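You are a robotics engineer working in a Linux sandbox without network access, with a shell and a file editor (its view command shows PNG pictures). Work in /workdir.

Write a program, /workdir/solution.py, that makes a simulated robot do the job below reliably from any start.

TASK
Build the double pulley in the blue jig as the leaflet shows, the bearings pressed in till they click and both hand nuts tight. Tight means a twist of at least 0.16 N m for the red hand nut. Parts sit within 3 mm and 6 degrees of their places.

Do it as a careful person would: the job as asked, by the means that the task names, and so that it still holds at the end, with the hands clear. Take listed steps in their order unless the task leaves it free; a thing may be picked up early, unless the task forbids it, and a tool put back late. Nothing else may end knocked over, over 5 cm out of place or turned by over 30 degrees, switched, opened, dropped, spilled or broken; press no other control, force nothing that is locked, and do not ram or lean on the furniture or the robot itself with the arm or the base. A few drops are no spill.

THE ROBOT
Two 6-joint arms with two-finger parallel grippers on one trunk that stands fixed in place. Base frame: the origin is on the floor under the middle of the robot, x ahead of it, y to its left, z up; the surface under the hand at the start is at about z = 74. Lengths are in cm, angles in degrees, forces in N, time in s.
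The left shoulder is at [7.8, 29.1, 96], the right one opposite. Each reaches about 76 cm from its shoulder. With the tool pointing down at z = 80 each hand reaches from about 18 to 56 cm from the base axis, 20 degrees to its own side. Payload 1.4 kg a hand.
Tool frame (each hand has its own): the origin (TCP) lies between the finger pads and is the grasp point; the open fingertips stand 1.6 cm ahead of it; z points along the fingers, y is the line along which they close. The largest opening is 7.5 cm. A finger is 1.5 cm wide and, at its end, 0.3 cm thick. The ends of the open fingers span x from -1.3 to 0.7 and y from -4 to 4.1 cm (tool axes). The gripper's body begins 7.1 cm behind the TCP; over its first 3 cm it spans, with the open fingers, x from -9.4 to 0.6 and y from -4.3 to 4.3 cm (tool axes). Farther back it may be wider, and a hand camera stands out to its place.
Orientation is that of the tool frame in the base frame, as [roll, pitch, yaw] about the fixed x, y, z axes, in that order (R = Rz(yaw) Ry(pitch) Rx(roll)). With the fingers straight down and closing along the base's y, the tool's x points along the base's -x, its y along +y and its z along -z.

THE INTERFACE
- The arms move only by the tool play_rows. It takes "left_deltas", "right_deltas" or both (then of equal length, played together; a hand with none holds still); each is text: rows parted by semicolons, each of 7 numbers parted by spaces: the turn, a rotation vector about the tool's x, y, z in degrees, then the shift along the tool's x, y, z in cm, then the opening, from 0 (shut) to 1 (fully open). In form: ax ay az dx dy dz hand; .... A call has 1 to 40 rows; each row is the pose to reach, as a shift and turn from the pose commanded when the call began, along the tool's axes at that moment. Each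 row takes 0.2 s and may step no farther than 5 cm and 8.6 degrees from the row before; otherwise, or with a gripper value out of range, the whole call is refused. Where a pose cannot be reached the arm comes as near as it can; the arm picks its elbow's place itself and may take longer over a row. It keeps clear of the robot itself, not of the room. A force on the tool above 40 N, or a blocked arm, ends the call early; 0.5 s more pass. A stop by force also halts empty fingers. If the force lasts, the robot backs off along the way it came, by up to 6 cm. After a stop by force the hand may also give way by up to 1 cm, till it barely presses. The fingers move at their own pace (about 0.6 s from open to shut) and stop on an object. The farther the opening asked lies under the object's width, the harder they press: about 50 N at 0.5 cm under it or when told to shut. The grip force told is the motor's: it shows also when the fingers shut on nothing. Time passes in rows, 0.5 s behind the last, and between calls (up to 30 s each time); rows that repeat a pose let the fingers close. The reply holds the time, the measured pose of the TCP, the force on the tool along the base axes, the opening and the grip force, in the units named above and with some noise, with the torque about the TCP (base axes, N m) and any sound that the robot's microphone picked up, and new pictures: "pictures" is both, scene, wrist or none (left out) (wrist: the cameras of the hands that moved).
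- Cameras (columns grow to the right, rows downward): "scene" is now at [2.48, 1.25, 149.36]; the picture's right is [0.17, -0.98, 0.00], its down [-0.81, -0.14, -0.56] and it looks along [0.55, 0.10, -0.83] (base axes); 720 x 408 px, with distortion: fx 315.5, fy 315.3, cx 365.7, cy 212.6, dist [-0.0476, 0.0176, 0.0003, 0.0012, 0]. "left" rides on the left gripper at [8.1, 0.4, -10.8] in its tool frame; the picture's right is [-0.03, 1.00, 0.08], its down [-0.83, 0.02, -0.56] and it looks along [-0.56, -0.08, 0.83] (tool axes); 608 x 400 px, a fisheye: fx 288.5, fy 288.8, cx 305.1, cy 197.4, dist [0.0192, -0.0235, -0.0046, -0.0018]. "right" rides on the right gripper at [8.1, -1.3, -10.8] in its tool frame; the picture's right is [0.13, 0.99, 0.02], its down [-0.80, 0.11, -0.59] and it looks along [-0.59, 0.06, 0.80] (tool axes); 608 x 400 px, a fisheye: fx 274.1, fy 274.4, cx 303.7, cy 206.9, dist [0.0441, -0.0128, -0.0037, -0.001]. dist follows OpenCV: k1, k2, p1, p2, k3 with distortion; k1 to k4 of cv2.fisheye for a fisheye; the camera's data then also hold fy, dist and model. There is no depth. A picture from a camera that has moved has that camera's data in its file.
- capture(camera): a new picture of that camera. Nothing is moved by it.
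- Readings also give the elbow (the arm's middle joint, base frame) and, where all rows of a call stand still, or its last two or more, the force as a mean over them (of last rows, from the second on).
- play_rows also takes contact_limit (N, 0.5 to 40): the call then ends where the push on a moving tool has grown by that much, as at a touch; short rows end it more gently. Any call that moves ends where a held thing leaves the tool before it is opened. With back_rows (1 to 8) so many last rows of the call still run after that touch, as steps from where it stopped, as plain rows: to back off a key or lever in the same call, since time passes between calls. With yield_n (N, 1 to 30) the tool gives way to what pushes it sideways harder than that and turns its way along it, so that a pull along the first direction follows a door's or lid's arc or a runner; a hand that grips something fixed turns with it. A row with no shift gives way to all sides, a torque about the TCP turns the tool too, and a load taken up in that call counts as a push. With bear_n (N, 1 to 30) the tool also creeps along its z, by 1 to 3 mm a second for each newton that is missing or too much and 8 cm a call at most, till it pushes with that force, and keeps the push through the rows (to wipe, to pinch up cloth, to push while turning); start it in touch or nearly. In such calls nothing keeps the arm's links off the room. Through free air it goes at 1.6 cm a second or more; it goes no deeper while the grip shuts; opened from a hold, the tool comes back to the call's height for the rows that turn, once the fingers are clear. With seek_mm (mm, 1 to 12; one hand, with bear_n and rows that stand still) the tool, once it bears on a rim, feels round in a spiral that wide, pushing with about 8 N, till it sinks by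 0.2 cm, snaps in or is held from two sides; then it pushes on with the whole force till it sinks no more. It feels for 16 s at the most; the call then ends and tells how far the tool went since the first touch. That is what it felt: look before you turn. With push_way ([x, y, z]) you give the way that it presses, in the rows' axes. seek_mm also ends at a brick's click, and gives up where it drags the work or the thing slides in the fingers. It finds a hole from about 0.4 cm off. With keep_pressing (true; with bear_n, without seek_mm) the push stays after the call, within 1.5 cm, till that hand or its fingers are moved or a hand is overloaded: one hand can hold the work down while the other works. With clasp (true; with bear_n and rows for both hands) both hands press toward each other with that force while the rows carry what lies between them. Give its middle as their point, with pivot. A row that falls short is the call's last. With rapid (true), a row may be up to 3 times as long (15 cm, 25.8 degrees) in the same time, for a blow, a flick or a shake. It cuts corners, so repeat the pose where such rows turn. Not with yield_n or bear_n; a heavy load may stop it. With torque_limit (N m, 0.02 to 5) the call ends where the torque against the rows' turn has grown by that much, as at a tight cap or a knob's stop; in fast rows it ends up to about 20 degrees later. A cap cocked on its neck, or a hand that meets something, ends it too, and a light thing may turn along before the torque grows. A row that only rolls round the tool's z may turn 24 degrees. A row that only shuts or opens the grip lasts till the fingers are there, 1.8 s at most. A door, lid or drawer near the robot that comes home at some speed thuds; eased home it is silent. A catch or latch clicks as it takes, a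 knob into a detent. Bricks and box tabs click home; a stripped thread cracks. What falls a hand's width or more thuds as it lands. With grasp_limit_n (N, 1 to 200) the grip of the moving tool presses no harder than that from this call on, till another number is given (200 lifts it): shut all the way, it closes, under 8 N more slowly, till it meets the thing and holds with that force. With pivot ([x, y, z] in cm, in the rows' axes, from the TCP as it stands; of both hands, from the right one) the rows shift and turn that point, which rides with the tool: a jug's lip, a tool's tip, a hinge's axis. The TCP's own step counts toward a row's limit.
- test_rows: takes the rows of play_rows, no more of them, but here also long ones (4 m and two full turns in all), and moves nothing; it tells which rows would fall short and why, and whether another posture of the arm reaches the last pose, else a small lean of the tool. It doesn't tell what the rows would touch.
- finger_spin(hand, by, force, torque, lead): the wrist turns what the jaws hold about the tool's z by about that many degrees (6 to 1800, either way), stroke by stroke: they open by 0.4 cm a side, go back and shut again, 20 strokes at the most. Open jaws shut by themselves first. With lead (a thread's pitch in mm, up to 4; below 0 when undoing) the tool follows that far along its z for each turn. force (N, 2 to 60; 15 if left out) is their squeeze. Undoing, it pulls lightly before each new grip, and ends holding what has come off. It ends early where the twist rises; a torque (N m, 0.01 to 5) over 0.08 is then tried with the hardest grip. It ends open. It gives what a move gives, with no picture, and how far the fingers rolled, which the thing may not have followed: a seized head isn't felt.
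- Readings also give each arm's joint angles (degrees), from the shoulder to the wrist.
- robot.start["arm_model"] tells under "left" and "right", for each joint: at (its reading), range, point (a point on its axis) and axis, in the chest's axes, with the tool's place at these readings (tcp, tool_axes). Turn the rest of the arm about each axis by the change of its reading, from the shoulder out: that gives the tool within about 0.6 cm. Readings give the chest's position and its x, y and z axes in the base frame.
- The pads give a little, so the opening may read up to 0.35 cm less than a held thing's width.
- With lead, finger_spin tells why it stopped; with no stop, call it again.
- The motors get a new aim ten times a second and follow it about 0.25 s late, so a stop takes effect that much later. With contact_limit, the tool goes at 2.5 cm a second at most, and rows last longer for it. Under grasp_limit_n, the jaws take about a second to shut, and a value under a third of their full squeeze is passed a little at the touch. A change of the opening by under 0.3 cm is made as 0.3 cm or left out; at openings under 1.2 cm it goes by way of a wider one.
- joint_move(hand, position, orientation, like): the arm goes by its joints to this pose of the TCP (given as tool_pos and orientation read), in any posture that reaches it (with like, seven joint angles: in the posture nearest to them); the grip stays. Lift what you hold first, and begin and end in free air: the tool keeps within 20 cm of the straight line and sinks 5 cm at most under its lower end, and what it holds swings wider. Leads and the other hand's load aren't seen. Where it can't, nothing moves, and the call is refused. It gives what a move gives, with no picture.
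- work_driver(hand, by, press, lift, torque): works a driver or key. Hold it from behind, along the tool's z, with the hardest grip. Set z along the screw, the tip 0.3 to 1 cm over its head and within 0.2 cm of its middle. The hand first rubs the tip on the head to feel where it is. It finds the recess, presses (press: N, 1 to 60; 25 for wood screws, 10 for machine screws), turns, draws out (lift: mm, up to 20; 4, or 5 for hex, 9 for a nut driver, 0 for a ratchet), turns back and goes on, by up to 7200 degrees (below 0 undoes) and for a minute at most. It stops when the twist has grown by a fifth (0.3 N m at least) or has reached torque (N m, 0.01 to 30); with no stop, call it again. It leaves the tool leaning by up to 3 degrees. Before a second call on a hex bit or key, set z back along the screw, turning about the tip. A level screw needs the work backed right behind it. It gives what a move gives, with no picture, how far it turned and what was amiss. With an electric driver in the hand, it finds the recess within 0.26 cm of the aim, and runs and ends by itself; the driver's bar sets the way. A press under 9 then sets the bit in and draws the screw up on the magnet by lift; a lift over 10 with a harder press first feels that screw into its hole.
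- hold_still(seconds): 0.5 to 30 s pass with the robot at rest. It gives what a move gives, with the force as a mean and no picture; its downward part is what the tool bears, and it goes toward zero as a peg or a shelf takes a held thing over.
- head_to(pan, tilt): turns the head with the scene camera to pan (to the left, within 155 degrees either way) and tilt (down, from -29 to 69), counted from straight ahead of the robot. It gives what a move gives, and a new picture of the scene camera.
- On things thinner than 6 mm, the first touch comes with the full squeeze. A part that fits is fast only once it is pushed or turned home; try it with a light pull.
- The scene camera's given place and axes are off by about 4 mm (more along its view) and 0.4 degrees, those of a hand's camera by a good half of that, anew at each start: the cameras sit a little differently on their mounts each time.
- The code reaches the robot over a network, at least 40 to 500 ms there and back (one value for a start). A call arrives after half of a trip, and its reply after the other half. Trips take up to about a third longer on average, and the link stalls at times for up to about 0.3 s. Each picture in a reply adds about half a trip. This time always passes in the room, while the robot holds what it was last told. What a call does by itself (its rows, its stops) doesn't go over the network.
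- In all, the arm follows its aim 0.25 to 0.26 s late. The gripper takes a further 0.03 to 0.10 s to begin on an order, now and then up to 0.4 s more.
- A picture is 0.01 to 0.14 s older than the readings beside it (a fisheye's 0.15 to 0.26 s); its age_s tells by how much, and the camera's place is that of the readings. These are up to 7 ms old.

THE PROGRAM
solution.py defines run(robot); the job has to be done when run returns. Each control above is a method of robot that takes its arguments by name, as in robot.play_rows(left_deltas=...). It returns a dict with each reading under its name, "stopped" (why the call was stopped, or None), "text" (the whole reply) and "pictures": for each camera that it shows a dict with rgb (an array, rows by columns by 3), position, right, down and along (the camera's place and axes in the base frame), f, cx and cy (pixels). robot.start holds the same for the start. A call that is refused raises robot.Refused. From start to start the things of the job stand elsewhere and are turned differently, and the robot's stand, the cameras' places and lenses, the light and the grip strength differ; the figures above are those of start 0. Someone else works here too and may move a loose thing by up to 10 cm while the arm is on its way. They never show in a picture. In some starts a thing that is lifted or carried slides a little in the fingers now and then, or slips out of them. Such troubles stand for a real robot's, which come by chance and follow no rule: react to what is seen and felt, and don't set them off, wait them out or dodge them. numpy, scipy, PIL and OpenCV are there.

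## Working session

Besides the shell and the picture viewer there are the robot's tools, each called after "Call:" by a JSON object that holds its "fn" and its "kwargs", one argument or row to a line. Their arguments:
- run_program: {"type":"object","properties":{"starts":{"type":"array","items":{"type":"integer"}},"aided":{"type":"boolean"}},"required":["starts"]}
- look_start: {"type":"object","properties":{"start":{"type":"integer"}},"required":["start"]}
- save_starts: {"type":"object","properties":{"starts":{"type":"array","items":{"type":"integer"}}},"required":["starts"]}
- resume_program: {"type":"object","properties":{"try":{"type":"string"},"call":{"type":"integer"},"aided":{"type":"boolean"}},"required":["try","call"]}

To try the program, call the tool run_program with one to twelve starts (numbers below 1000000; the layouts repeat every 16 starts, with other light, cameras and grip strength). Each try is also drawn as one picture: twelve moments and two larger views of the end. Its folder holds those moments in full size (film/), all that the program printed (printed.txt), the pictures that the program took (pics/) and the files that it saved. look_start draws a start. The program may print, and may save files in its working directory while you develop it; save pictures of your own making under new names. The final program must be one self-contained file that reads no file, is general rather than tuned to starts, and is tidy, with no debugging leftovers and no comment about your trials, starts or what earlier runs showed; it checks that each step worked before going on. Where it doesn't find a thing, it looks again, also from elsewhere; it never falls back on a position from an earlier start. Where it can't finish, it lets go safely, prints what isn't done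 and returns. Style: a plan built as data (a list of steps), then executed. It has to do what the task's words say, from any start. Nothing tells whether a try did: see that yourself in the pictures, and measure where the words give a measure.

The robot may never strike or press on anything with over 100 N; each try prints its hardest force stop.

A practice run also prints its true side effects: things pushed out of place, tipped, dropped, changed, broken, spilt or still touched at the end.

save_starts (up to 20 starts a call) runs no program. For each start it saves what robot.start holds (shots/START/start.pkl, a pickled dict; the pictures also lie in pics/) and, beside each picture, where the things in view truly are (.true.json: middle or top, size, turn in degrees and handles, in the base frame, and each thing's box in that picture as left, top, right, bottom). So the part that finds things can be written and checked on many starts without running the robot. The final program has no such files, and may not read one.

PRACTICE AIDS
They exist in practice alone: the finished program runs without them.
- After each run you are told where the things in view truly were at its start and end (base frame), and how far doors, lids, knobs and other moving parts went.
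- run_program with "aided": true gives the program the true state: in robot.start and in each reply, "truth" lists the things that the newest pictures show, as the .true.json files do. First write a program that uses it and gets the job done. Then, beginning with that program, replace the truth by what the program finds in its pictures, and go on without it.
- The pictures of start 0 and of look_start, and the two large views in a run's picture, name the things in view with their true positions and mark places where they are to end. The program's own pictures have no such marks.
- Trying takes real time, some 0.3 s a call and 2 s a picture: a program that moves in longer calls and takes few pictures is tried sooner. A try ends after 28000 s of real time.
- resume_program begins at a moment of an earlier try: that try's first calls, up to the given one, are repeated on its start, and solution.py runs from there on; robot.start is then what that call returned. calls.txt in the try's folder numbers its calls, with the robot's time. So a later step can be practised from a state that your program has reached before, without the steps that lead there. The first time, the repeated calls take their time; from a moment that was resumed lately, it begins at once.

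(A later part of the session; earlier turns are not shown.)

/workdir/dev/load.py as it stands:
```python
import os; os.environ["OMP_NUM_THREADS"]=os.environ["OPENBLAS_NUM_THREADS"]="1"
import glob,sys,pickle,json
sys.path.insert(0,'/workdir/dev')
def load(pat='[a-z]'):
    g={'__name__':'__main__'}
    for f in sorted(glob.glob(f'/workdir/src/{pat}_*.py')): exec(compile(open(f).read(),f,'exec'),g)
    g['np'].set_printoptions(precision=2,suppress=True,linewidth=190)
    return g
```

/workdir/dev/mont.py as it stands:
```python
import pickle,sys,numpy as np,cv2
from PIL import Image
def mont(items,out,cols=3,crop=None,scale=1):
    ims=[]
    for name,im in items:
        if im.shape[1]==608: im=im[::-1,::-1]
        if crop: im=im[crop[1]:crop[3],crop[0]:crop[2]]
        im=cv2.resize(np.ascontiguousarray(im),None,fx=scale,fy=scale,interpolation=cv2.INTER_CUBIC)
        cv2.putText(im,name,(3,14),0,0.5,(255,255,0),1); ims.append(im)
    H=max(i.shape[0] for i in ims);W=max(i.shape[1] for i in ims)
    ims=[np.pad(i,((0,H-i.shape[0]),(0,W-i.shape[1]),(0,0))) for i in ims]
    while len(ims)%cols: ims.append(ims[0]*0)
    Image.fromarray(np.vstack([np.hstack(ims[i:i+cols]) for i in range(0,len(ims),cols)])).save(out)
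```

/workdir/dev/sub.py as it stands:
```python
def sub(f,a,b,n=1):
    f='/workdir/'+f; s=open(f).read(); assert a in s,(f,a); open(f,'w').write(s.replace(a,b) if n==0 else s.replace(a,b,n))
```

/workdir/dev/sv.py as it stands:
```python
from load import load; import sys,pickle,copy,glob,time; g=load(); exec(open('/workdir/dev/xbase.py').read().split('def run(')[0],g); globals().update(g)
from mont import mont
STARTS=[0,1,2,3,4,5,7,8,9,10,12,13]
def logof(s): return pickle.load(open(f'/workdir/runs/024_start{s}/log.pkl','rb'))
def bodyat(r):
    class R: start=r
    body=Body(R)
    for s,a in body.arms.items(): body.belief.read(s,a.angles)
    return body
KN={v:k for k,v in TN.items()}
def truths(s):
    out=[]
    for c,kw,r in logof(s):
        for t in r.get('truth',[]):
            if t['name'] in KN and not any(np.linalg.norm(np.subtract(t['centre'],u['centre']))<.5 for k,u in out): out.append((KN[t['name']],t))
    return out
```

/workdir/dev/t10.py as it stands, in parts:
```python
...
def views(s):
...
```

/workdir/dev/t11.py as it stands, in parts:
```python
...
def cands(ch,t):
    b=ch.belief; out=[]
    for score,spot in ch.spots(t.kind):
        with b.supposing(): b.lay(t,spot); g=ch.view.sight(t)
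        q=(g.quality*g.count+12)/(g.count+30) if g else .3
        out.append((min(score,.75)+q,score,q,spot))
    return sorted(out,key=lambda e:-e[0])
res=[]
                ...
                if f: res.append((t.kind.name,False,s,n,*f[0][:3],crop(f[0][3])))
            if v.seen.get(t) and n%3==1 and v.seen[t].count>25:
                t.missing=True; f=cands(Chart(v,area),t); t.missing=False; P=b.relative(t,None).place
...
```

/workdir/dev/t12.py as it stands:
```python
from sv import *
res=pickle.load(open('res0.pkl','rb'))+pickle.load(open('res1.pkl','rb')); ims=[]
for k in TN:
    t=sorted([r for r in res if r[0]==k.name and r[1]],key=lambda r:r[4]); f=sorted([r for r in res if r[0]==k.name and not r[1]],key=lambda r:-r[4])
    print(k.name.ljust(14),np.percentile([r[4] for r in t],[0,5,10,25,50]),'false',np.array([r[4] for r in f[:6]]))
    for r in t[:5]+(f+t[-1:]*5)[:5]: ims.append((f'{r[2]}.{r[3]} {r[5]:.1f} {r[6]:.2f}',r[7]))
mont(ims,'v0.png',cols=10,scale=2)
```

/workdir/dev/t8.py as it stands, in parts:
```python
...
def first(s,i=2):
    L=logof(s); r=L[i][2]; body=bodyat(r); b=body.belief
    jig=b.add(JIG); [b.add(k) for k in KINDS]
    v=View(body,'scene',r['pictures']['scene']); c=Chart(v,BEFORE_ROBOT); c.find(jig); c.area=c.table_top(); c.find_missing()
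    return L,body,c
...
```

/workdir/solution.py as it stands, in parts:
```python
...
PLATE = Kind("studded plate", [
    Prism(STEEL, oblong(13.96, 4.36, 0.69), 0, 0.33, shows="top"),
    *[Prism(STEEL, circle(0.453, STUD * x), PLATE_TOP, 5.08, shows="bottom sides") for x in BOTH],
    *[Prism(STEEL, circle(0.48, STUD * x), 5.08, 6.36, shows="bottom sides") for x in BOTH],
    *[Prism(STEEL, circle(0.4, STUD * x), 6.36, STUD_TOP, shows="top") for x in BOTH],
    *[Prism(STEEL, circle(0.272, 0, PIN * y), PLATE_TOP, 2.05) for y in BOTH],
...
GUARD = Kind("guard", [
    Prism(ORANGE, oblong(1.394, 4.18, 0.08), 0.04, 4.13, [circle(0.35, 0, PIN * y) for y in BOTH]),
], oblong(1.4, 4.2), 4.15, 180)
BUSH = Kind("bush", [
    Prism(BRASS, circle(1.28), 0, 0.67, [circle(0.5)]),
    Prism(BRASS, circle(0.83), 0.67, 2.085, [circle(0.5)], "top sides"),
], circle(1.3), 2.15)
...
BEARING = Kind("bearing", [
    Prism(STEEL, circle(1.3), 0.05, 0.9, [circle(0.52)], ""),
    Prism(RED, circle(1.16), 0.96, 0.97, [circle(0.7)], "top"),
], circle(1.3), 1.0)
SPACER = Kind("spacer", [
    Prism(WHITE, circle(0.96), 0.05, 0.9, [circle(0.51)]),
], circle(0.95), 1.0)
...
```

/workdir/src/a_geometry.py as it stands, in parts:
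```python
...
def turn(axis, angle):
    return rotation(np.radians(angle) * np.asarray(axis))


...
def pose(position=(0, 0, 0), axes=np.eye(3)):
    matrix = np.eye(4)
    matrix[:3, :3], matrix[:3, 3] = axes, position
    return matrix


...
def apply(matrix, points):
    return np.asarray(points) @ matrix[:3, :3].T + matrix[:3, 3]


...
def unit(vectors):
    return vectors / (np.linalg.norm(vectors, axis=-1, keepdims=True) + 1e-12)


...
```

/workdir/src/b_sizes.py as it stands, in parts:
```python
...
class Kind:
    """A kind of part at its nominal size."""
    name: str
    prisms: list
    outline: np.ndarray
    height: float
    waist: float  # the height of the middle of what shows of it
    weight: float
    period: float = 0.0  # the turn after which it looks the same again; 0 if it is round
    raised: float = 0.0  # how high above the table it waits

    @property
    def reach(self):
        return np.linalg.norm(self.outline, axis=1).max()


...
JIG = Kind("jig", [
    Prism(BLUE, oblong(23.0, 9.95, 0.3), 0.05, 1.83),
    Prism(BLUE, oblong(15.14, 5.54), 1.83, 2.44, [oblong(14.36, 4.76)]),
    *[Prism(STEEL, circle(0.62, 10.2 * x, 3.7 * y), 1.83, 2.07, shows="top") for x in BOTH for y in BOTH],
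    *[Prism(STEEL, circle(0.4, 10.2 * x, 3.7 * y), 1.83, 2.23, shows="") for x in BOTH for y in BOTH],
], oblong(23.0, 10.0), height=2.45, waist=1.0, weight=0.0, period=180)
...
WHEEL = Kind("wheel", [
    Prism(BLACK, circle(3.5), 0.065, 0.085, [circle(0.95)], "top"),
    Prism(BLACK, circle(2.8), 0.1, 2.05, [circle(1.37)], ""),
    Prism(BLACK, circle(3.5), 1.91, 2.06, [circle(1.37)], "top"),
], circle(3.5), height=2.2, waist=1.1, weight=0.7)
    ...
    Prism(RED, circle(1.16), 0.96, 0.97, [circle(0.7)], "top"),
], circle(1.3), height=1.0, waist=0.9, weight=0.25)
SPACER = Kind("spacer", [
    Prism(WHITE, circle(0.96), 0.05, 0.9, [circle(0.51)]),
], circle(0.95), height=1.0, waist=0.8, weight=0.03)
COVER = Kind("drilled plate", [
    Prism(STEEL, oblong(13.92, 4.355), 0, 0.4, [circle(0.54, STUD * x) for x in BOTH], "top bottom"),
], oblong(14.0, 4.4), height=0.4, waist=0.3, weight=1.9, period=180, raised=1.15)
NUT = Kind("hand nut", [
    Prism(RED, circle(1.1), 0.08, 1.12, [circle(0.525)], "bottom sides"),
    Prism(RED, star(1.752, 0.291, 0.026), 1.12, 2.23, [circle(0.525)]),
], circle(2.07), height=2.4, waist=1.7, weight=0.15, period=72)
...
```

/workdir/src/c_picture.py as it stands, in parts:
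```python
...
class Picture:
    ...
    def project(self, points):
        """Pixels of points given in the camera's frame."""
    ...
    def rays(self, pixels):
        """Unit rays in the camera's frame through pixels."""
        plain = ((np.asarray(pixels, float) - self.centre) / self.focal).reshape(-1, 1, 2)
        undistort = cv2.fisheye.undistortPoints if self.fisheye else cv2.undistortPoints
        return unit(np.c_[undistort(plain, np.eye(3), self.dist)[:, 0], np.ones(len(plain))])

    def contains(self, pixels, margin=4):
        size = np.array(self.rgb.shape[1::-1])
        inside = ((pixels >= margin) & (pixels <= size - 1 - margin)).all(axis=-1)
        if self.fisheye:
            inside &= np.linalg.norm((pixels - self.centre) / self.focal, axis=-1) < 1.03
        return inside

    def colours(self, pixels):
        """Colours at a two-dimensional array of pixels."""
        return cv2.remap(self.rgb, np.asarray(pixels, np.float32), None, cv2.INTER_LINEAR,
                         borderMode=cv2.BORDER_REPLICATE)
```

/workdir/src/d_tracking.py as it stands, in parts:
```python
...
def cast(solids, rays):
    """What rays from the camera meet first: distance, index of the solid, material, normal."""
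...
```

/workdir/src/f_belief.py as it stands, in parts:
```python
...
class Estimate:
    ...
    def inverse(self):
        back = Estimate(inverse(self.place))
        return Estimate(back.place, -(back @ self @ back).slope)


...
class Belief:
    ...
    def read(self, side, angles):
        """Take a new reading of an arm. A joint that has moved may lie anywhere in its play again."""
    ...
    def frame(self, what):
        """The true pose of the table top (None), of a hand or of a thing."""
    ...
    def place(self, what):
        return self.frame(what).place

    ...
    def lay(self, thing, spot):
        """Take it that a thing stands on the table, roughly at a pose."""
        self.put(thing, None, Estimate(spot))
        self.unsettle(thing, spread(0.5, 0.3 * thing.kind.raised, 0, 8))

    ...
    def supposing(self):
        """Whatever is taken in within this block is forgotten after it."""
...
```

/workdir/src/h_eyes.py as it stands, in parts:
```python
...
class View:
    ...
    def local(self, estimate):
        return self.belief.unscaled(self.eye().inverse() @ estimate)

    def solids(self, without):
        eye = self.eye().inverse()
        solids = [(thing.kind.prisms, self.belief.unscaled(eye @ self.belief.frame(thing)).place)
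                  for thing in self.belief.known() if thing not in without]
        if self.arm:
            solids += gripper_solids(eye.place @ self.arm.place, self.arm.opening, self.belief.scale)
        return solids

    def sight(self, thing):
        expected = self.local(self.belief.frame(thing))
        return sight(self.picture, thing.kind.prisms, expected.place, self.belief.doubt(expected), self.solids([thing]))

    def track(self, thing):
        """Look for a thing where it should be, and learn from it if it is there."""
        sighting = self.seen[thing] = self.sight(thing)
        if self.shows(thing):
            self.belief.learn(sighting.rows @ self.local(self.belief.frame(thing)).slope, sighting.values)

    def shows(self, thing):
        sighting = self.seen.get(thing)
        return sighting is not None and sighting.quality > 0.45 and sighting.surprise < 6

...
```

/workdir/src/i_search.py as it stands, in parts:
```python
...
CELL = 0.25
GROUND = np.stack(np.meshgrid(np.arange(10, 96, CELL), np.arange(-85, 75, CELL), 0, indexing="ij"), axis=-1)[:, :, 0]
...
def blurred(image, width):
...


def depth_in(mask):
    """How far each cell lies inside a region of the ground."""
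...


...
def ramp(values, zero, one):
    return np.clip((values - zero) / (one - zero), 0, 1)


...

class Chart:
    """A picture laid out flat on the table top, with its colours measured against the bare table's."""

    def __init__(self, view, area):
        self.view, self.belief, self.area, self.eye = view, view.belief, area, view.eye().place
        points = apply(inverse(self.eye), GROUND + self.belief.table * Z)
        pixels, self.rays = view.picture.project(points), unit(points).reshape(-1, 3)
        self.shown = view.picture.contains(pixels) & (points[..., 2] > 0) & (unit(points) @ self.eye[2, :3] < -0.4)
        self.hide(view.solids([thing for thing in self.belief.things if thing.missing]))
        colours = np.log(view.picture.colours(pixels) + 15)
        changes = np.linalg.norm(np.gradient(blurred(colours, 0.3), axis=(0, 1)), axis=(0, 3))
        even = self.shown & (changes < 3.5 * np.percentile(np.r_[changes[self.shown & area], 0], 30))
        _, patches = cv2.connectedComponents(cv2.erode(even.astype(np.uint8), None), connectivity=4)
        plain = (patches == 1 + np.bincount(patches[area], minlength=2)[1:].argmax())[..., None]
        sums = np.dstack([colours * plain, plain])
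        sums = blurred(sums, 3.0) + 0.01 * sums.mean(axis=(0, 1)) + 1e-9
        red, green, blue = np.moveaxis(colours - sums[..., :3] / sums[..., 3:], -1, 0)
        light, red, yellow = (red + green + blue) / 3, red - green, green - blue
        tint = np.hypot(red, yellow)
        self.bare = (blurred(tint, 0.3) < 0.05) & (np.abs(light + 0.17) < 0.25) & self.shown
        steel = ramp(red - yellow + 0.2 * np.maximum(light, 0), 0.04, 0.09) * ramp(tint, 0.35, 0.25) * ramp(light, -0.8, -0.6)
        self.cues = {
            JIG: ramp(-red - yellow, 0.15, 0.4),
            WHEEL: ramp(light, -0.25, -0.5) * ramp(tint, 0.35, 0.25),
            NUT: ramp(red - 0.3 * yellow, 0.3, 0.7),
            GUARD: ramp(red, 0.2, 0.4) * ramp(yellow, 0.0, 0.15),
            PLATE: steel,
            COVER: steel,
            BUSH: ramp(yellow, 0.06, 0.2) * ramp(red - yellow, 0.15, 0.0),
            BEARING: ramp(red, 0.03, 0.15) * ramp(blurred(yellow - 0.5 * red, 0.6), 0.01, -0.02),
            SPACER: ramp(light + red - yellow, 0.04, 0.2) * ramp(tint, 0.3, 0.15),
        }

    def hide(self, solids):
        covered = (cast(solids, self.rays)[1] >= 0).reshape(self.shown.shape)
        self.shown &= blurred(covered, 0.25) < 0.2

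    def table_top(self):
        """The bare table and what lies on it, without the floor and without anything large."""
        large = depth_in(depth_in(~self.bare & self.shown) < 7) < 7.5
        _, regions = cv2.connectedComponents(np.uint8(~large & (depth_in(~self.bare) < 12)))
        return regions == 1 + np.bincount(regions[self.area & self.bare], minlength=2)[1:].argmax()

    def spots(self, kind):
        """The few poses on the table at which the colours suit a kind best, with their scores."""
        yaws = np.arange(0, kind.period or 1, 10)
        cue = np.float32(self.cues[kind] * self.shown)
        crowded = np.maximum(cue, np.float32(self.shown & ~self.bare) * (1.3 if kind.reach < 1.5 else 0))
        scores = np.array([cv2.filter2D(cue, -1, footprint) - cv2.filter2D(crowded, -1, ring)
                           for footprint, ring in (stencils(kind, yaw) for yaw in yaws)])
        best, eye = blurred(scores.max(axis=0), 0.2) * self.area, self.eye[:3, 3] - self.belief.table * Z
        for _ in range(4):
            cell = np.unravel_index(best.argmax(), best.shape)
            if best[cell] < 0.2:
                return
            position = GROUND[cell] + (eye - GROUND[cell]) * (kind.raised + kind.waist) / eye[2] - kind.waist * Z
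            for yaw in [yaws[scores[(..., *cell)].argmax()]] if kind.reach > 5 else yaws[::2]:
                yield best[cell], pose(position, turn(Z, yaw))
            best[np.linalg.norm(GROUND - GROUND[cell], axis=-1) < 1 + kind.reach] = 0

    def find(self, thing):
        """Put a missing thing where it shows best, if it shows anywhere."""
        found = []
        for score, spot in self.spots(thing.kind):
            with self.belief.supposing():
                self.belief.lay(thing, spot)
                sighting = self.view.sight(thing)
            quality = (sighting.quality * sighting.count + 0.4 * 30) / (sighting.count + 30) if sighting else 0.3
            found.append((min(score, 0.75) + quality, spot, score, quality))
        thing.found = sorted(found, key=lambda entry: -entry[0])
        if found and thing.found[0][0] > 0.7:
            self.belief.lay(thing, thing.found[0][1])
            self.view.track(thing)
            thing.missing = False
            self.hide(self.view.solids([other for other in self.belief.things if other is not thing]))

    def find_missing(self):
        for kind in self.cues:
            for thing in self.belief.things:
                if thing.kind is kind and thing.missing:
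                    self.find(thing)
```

View /workdir/dev/v0.png

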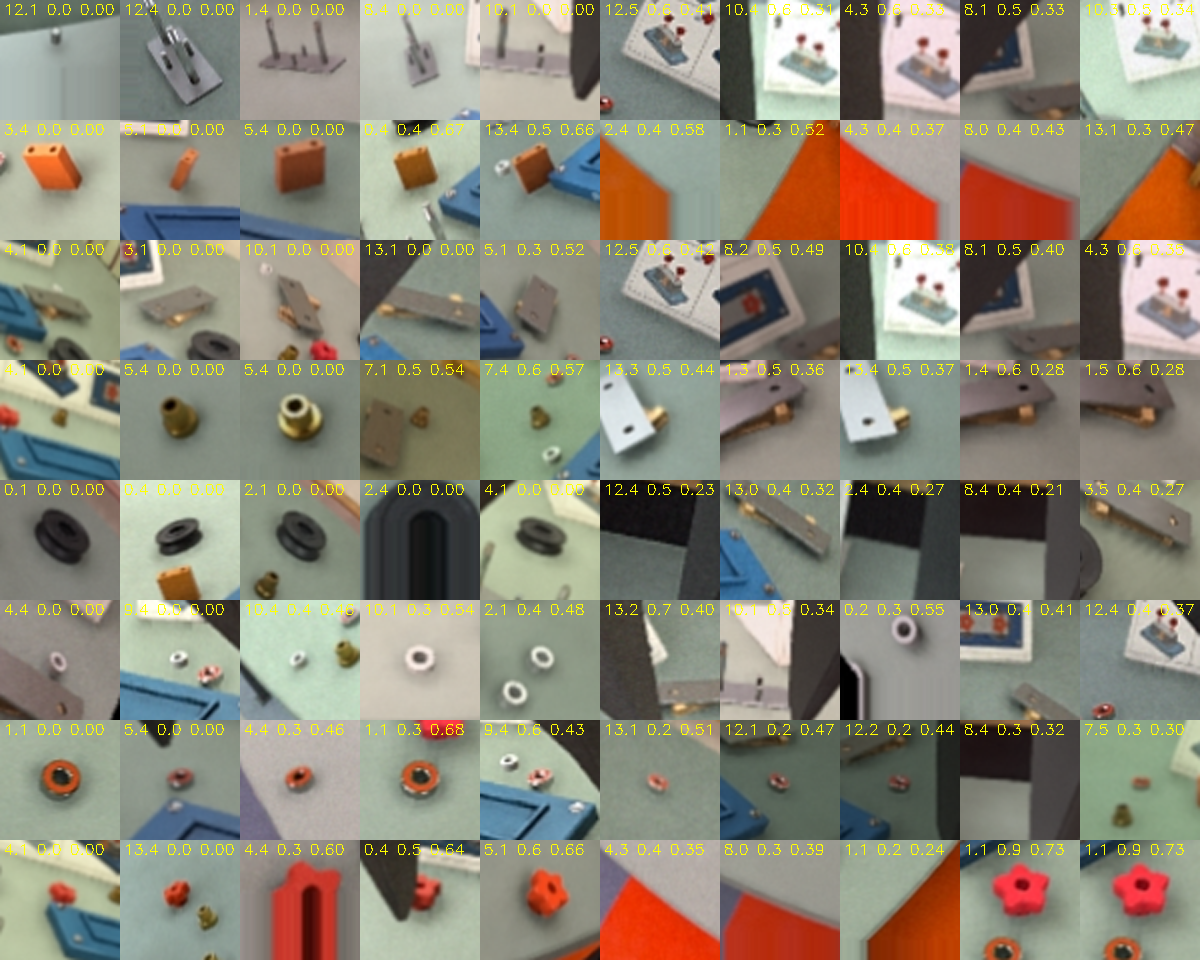

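```bash
cd /workdir/dev && cat > t13.py <<'E'
from t10 import *
ims=[]
for a in sys.argv[1:]:
    s,k=map(int,a.split('.'))
    for n,(body,v,c,data) in enumerate(views(s)):
        if n!=k: continue
        b=body.belief
        for t in b.things[1:]: t.missing=True
        ch=Chart(v,c.area); im=v.picture.colours(v.picture.project(ch.rays.reshape(*ch.shown.shape,3))); im[~ch.shown]*=.3; im[~ch.area]*=.7
        j=int(np.clip(np.median(np.nonzero(ch.shown)[1]),170,470)); cut=lambda x:x.astype(np.uint8)[20:280,j-170:j+170][::-1,::-1]
        ims+=[(a,cut(im)),('steel spacer bare',cut(np.dstack([ch.cues[PLATE],ch.cues[SPACER],ch.bare])*255)),('bearing bush guard',cut(np.dstack([ch.cues[BEARING],ch.cues[BUSH],ch.cues[GUARD]])*255))]
        break
mont(ims,'v0.png',cols=3)
E
python t13.py 5.4 12.4 1.1 10.1 && echo ok
```

```text
ok
```

View /workdir/dev/v0.png

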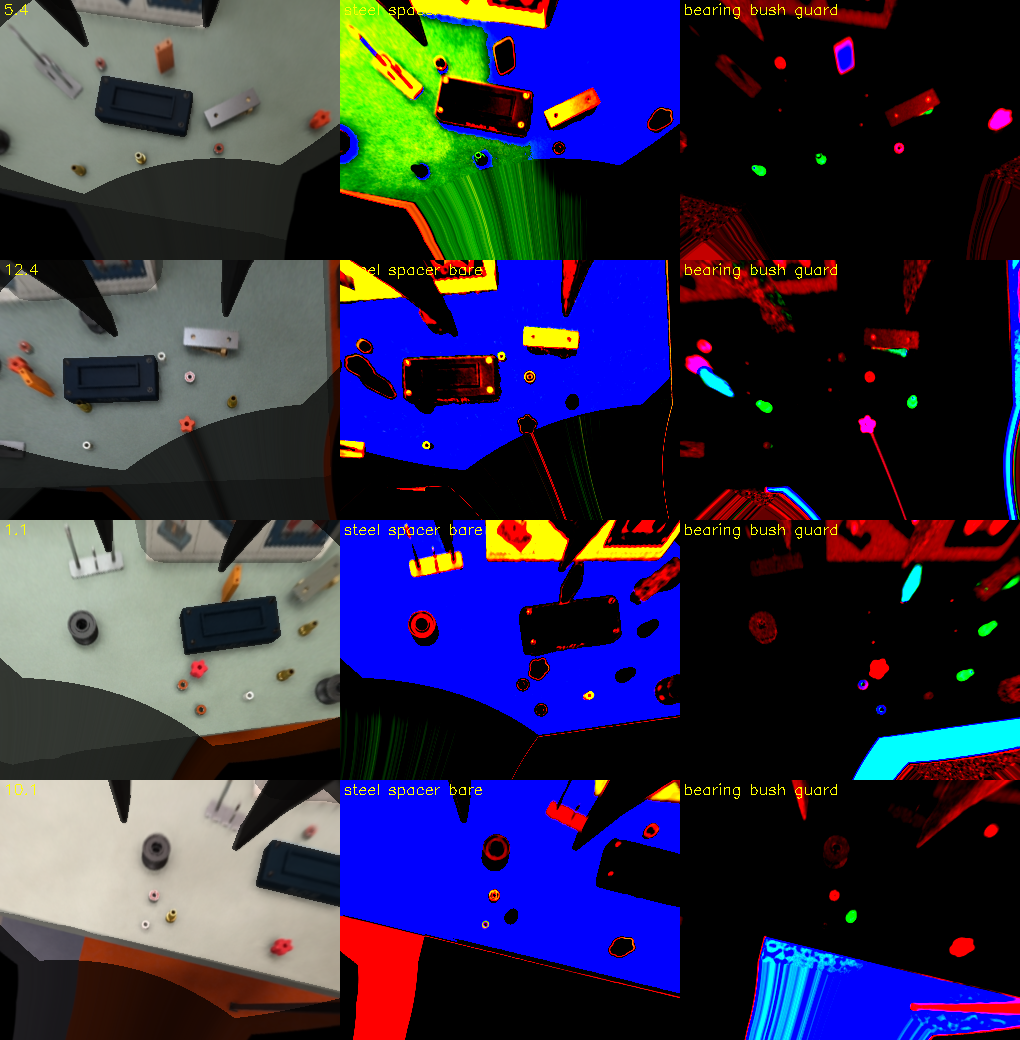

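```bash
cd /workdir/dev && python - <<'E'
s=open('../src/i_search.py').read()
i=s.index('class Chart:')
s=s[:i]+'''class Chart:
    """A picture laid out flat on the table top, with its colours measured against the bare table's."""

    def __init__(self, view, area):
        self.view, self.belief, self.area, self.eye = view, view.belief, area, view.eye().place
        points = apply(inverse(self.eye), GROUND + self.belief.table * Z)
        pixels, self.rays = view.picture.project(points), unit(points)
        self.shown = view.picture.contains(pixels) & (points[..., 2] > 0) & (self.rays @ self.eye[2, :3] < -0.35)
        self.hide(view.solids(without=[thing for thing in self.belief.things if thing.missing]))
        colours = np.log(view.picture.colours(pixels) + 15)
        red, green, blue = np.moveaxis(colours - self.table_colours(colours), -1, 0)
        light, red, yellow = (red + green + blue) / 3, red - green, green - blue
        tint = np.hypot(red, yellow)
        self.bare = (blurred(tint, 0.3) < 0.05) & (np.abs(light + 0.17) < 0.25) & self.shown
        steel = ramp(red - yellow + 0.2 * np.maximum(light, 0), 0.04, 0.09) * ramp(tint, 0.35, 0.25) * ramp(light, -0.9, -0.7)
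        self.cues = {
            JIG: ramp(-red - yellow, 0.15, 0.4),
            WHEEL: ramp(light, -0.2, -0.45) * ramp(tint, 0.35, 0.25),
            NUT: ramp(red - 0.3 * yellow, 0.25, 0.6),
            GUARD: ramp(red, 0.15, 0.35) * ramp(yellow, 0.0, 0.15),
            PLATE: steel,
            COVER: steel,
            BUSH: ramp(yellow, 0.06, 0.2) * ramp(red - yellow, 0.15, 0.0),
            BEARING: ramp(red, 0.03, 0.15) * ramp(blurred(red - yellow, 0.6), -0.02, 0.03),
            SPACER: ramp(light + red - yellow, 0.04, 0.15) * ramp(tint, 0.3, 0.15),
        }

    def table_colours(self, colours):
        """The colour that bare table has, or would have, in each cell: that of the large even patches near by."""
        changes = np.linalg.norm(np.gradient(blurred(colours, 0.3), axis=(0, 1)), axis=(0, 3))
        even = self.shown & (changes < 3.5 * np.percentile(np.r_[changes[self.shown & self.area], 0], 30))
        count, patches = cv2.connectedComponents(cv2.erode(np.uint8(even), None), connectivity=4)
        within = np.bincount(patches[self.area & (patches > 0)], minlength=count)
        plain = (within == within.max()) | (within > np.maximum(100 / CELL ** 2, 0.6 * np.bincount(patches.ravel())))
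        sums = np.dstack([colours, np.ones(patches.shape)]) * plain[patches, None]
        sums = blurred(sums, 3.0) + 0.01 * sums.mean(axis=(0, 1))
        return sums[..., :3] / sums[..., 3:]

    def covered(self, solids):
        return (cast(solids, self.rays.reshape(-1, 3))[1] >= 0).reshape(self.shown.shape)

    def hide(self, solids):
        self.shown &= depth_in(~self.covered(solids)) > 0.3

    def table_top(self):
        """The bare table and what lies on it, without the floor and without anything large."""
        large = depth_in(depth_in(~self.bare & self.shown) < 7) < 7.5
        _, regions = cv2.connectedComponents(np.uint8(~large & (depth_in(~self.bare) < 12)))
        return regions == 1 + np.bincount(regions[self.area & self.bare], minlength=2)[1:].argmax()

    def against(self, kind):
        """What speaks against a kind when it shows around it: its own colour, or for small parts anything at all."""
        return np.float32(self.shown * np.maximum(self.cues[kind], 1.3 * ~self.bare * (kind.reach < 1.5)))

    def spots(self, kind):
        """The few poses on the table at which the colours suit a kind best."""
        yaws, cue = np.arange(0, kind.period or 1, 10), np.float32(self.cues[kind] * self.shown)
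        scores = np.array([cv2.filter2D(cue, -1, footprint) - 0.7 * cv2.filter2D(self.against(kind), -1, ring)
                           for footprint, ring in (stencils(kind, yaw) for yaw in yaws)])
        best = blurred(scores.max(axis=0), 0.1 + 0.15 * kind.waist ** 2) * self.area
        eye = self.eye[:3, 3] - self.belief.table * Z
        for _ in range(4):
            cell = np.unravel_index(best.argmax(), best.shape)
            if best[cell] < 0.2:
                return
            position = GROUND[cell] + (eye - GROUND[cell]) * (kind.raised + kind.waist) / eye[2] - kind.waist * Z
            for yaw in [yaws[scores[(..., *cell)].argmax()]] if kind.reach > 5 else yaws[::2]:
                yield pose(position, turn(Z, yaw))
            best[np.linalg.norm(GROUND - GROUND[cell], axis=-1) < 1 + min(kind.reach, 3)] = 0

    def merit(self, thing, spot):
        """How well a thing, fitted near a spot, explains the edges and the colours there."""
        with self.belief.supposing():
            self.belief.lay(thing, spot)
            self.view.track(thing)
            away = depth_in(~self.covered([self.view.solid(thing)]))
        inside, ring, sighting = away == 0, np.abs(away - 0.8) < 0.4, self.view.seen[thing]
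        colours = ((self.cues[thing.kind] * self.shown)[inside].sum() / (1 + (0.3 + 0.7 * self.shown)[inside].sum())
                   - self.against(thing.kind)[ring].sum() / (1 + self.shown[ring].sum()))
        edges = (sighting.quality * sighting.count + 0.4 * 30) / (sighting.count + 30) if sighting else 0.3
        return min(colours, 0.65) + edges

    def find(self, thing):
        """Put a missing thing where it shows best, if it shows well enough anywhere."""
        spots = list(self.spots(thing.kind))
        merits = [self.merit(thing, spot) for spot in spots]
        self.view.seen[thing] = None
        if spots and max(merits) > (0.85 if thing.kind.faint and thing.kind.reach < 2 else 1.05):
            self.belief.lay(thing, spots[np.argmax(merits)])
            self.view.track(thing)
            self.hide([self.view.solid(thing)])
            thing.missing = False

    def find_missing(self):
        for kind in self.cues:
            for thing in self.belief.things:
                if thing.kind is kind and thing.missing:
                    self.find(thing)


'''
open('../src/i_search.py','w').write(s)
from sub import sub
f='src/h_eyes.py'
sub(f,'''    def solids(self, without):''','''    def solid(self, thing):
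        return thing.kind.prisms, self.local(self.belief.frame(thing)).place

    def solids(self, without):''')
sub(f,'sighting.quality > 0.45 and','sighting.quality > (0.3 if thing.kind.faint else 0.45) and')
f='src/b_sizes.py'
sub(f,'''it waits
''','''it waits
    faint: bool = False  # its edges are often washed out
''')
sub(f,'waist=0.9, weight=0.25)','waist=0.9, weight=0.25, faint=True)')
sub(f,'weight=0.03)','weight=0.03, faint=True)')
sub(f,'raised=1.15)','raised=1.15, faint=True)')
sub('dev/t11.py','''    for score,spot in ch.spots(t.kind):
        with b.supposing(): b.lay(t,spot); g=ch.view.sight(t)
        q=(g.quality*g.count+12)/(g.count+30) if g else .3
        out.append((min(score,.75)+q,score,q,spot))
''','''    keep=ch.view.seen.get(t)
    for spot in ch.spots(t.kind):
        m=ch.merit(t,spot); g=ch.view.seen[t]
        q=(g.quality*g.count+12)/(g.count+30) if g else .3
        out.append((m,m-q,q,spot))
    ch.view.seen[t]=keep
''')
sub('dev/t11.py','n%3==1 and v.seen[t].count>25','v.seen[t].count>25 and np.linalg.norm((b.place(t)-v.eye().place)[:2,3])<32')
E
time (python t11.py 0 & python t11.py 1; wait; python t12.py)
```

```text
studded plate  [ 0.00  0.00  0.00  0.60  1.38] false [ 0.97  0.96  0.95  0.92  0.90  0.89]
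guard          [ 1.24  1.27  1.31  1.37  1.40] false [ 1.21  1.16  1.09  1.07  1.04  0.99]
drilled plate  [ 1.18  1.18  1.18  1.18  1.28] false [ 1.15  1.10  1.09  1.03  1.02  1.01]
bush           [ 1.05  1.15  1.17  1.20  1.24] false [ 0.87  0.83  0.77  0.76  0.74  0.59]
wheel          [ 0.00  0.06  1.22  1.33  1.37] false [ 0.81  0.72  0.67  0.66  0.65  0.63]
spacer         [ 0.00  0.95  0.99  1.07  1.16] false [ 0.94  0.89  0.81  0.78  0.77  0.75]
bearing        [ 0.95  1.00  1.03  1.08  1.14] false [ 0.87  0.87  0.71  0.69  0.63  0.63]
hand nut       [ 1.18  1.28  1.30  1.32  1.34] false [ 1.09  0.77  0.77  0.75  0.73  0.72]
real	3m17.059s
user	6m21.708s
sys	0m0.907s
```

View /workdir/dev/v0.png

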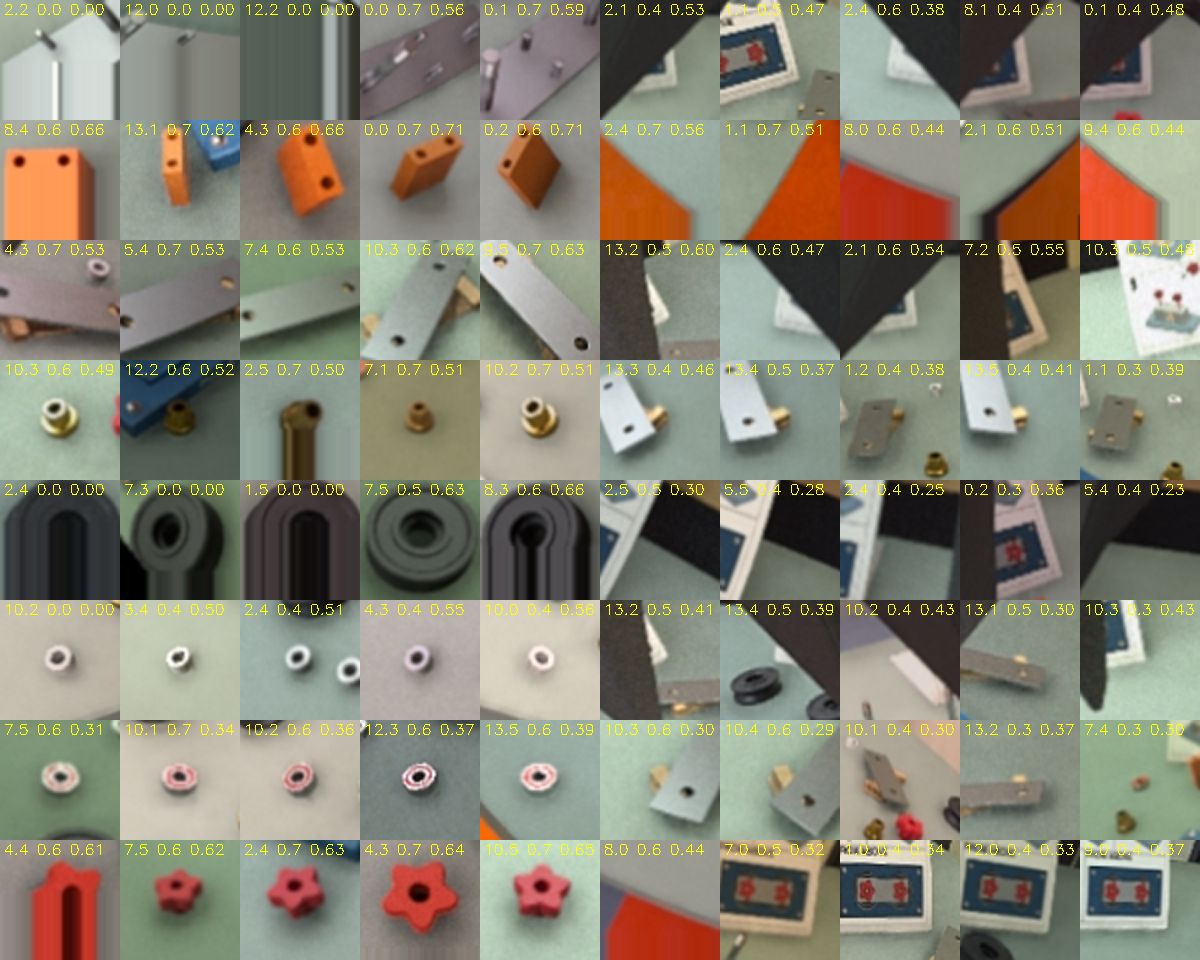

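```bash
cd /workdir/dev && python - <<'E'
from sub import sub
f='src/i_search.py'
sub(f,'''    def table_top(self):
        """The bare table and what lies on it, without the floor and without anything large."""
        large = depth_in(depth_in(~self.bare & self.shown) < 7) < 7.5
        _, regions = cv2.connectedComponents(np.uint8(~large & (depth_in(~self.bare) < 12)))
''','''    def table_top(self, fringe):
        """The bare table and what lies on it, without the floor or anything large, nor the fringe of these."""
        strange = ~self.bare & self.shown
        large = depth_in(depth_in(strange) < 7) < 7.5
        for _ in range(int(fringe / CELL)):
            large |= strange & (depth_in(~large) < 1.5 * CELL)
        _, regions = cv2.connectedComponents(np.uint8(~large & (depth_in(~self.bare) < 12)))
''')
sub(f,'(self.cues[thing.kind] * self.shown)[inside]','(self.cues[thing.kind] * self.shown * self.area)[inside]')
sub(f,'SPACER: ramp(light + red - yellow, 0.04, 0.15) * ramp(tint, 0.3, 0.15)','SPACER: ramp(np.maximum(light + red - yellow, np.abs(light - blurred(light, 1))), 0.04, 0.15) * ramp(tint, 0.3, 0.15)')
sub('dev/t8.py','c.area=c.table_top(); c.find_missing()','c.area=c.table_top(0)&(np.linalg.norm(GROUND[...,:2]-b.place(jig)[:2,3],axis=-1)<55); c.find_missing(); c.area&=c.table_top(5)')
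E
ls /workdir/runs/022*/ /workdir/runs/022*/film | head -50; cat /workdir/runs/022*/pics/$(ls /workdir/runs/022*/pics | grep json | head -1); cat replay.py
```

```text
/workdir/runs/022_start6/:
calls.txt
film
film.png
log.pkl
n12.pkl
n3.pkl
n6.pkl
n9.pkl
pics
printed.txt
s10.pkl
solution.py
start.pkl

/workdir/runs/022_start6/film:
00_568s.png
01_602s.png
02_637s.png
03_672s.png
04_714s.png
05_760s.png
06_856s.png
07_904s.png
08_954s.png
09_1009s.png
10_1072s.png
11_1075s.png
{"position": [48.26, 19.47, 92.67], "right": [0.9206, -0.3832, 0.0754], "down": [-0.2782, -0.5079, 0.8153], "along": [-0.2741, -0.7715, -0.5741], "f": 270.4, "cx": 322.2, "cy": 191.5, "fy": 270.6, "dist": [0.0364, -0.0151, -0.008, -0.0009], "model": "fisheye", "age_s": 0.176}# replay.py RUN [solution]: runs a program against the logged replies; collects views
import os; os.environ["OMP_NUM_THREADS"]=os.environ["OPENBLAS_NUM_THREADS"]="1"
import sys,pickle,io,contextlib,numpy as np,cv2
sys.path.insert(0,'/workdir/dev')
from mont import mont
class End(BaseException): pass
def replay(run,sol=None,upto=10**9,quiet=True,hook=None):
    L=pickle.load(open(f'/workdir/runs/{run}/log.pkl','rb')); sol=sol or f'/workdir/runs/{run}/solution.py'
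    st=run.split('start')[1]
    class Fake:
        class Refused(Exception): pass
        start=pickle.load(open(f'/workdir/runs/{run}/start.pkl' if os.path.exists(f'/workdir/runs/{run}/start.pkl') else f'/workdir/shots/{st}/start.pkl','rb')); n=0
        def __getattr__(s,name):
            def f(**kw):
                if Fake.n>=min(len(L),upto) or L[Fake.n][0]!=name: raise End()
                Fake.n+=1; return L[Fake.n-1][2]
            return f
    g={'__name__':'__main__'}; exec(compile(open(sol).read(),sol,'exec'),g); views={}
    old=g['View'].track_all
    def ta(self,*a,**k):
        if hook: hook(g,Fake.n,self)
        r=old(self,*a,**k); views[Fake.n]=(self.picture,self.solids(),[(t.kind,self.seen.get(t)) for t in self.belief.known()]); return r
    g['View'].track_all=ta; cwd=os.getcwd(); os.makedirs('/tmp/rp',exist_ok=True); os.chdir('/tmp/rp')
    try:
        with contextlib.redirect_stdout(io.StringIO()) if quiet else contextlib.nullcontext(): g['run'](Fake())
    except End: pass
    os.chdir(cwd); return g,L,views
def draw(g,raw,view,focus=None,size=520,half=None,sighted=False,only=None,dots=True):
    pic,solids,seen=view; outs=[]
    for i,(k,s) in enumerate(seen):
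        if only is not None and i not in only: continue
        o=g['Outline'](pic,k.prisms,s.place if sighted and s else solids[i][1],solids[:i]+solids[i+1:])
        if o.count: outs.append((i,o.pixels))
    if focus is None: c=np.array(raw.shape[1::-1])/2; h=half or 200
    elif isinstance(focus,int): px=dict(outs)[focus]; c=(px.max(0)+px.min(0))/2; h=half or (px.max(0)-px.min(0)).max()/2+8
    else: c=pic.project(g['apply'](solids[focus[0]][1],focus[1])); h=half or 50
    sc=size/2/h*(-1 if pic.fisheye else 1); A=np.array([[sc,0,size/2-sc*c[0]],[0,sc,size/2-sc*c[1]]]); im=cv2.warpAffine(raw,A,(size,size),flags=cv2.INTER_CUBIC)
    for i,px in outs if dots else []:
        for u in px: cv2.circle(im,tuple(int(a) for a in (A@[*u,1])*16),13,[(255,0,0),(255,255,0),(0,255,255),(255,0,255),(0,255,0)][i%5 if i<13 else 1],-1,cv2.LINE_AA,4)
    return im
def rgb(L,n): return list(L[n-1][2]['pictures'].values())[0]['rgb']
```

```bash
cd /workdir/dev && python - <<'E'
from sv import *
from PIL import Image
fs=sorted(glob.glob('/workdir/runs/022_start6/film/*.png')); print(Image.open(fs[0]).size)
mont([(f[-10:],np.array(Image.open(f).convert('RGB'))) for f in fs[0:12:3]],'v0.png',cols=2,scale=1)
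print(logof(0)[7][2].keys(), logof(0)[6][2]['pictures']['left'].keys(), logof(0)[6][2]['text'])
E
ls /workdir/runs/024_start0/pics; cat /workdir/runs/024_start0/calls.txt | cut -c1-100 | head -8
```

```text
(640, 400)
dict_keys(['stopped', 'text', 'clock', 'left_tool_pos', 'left_orientation', 'left_wrist_force', 'left_moment', 'left_opening', 'left_grasp_force', 'left_joint angles', 'left_elbow', 'right_tool_pos', 'right_orientation', 'right_wrist_force', 'right_moment', 'right_opening', 'right_grasp_force', 'right_joint angles', 'right_elbow', "left joints allow a turn about the tool's z of", 'chest position', 'chest axes', 'head pan, tilt', 'truth', 'pictures']) dict_keys(['position', 'right', 'down', 'along', 'f', 'cx', 'cy', 'fy', 'dist', 'model', 'age_s', 'rgb']) taken
000_left.json
000_left.png
000_right.json
000_right.png
000_scene.json
000_scene.png
005_scene.json
005_scene.png
006_scene.json
006_scene.png
007_scene.json
007_scene.png
009_left.json
009_left.png
012_left.json
012_left.png
014_left.json
014_left.png
018_right.json
018_right.png
021_right.json
021_right.png
023_right.json
023_right.png
1 5.2 s play_rows
2 11.2 s play_rows
3 12.4 s head_to
4 13.9 s head_to
5 15.7 s head_to
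6 18.5 s play_rows
7 18.6 s capture
8 21.3 s play_rows
```

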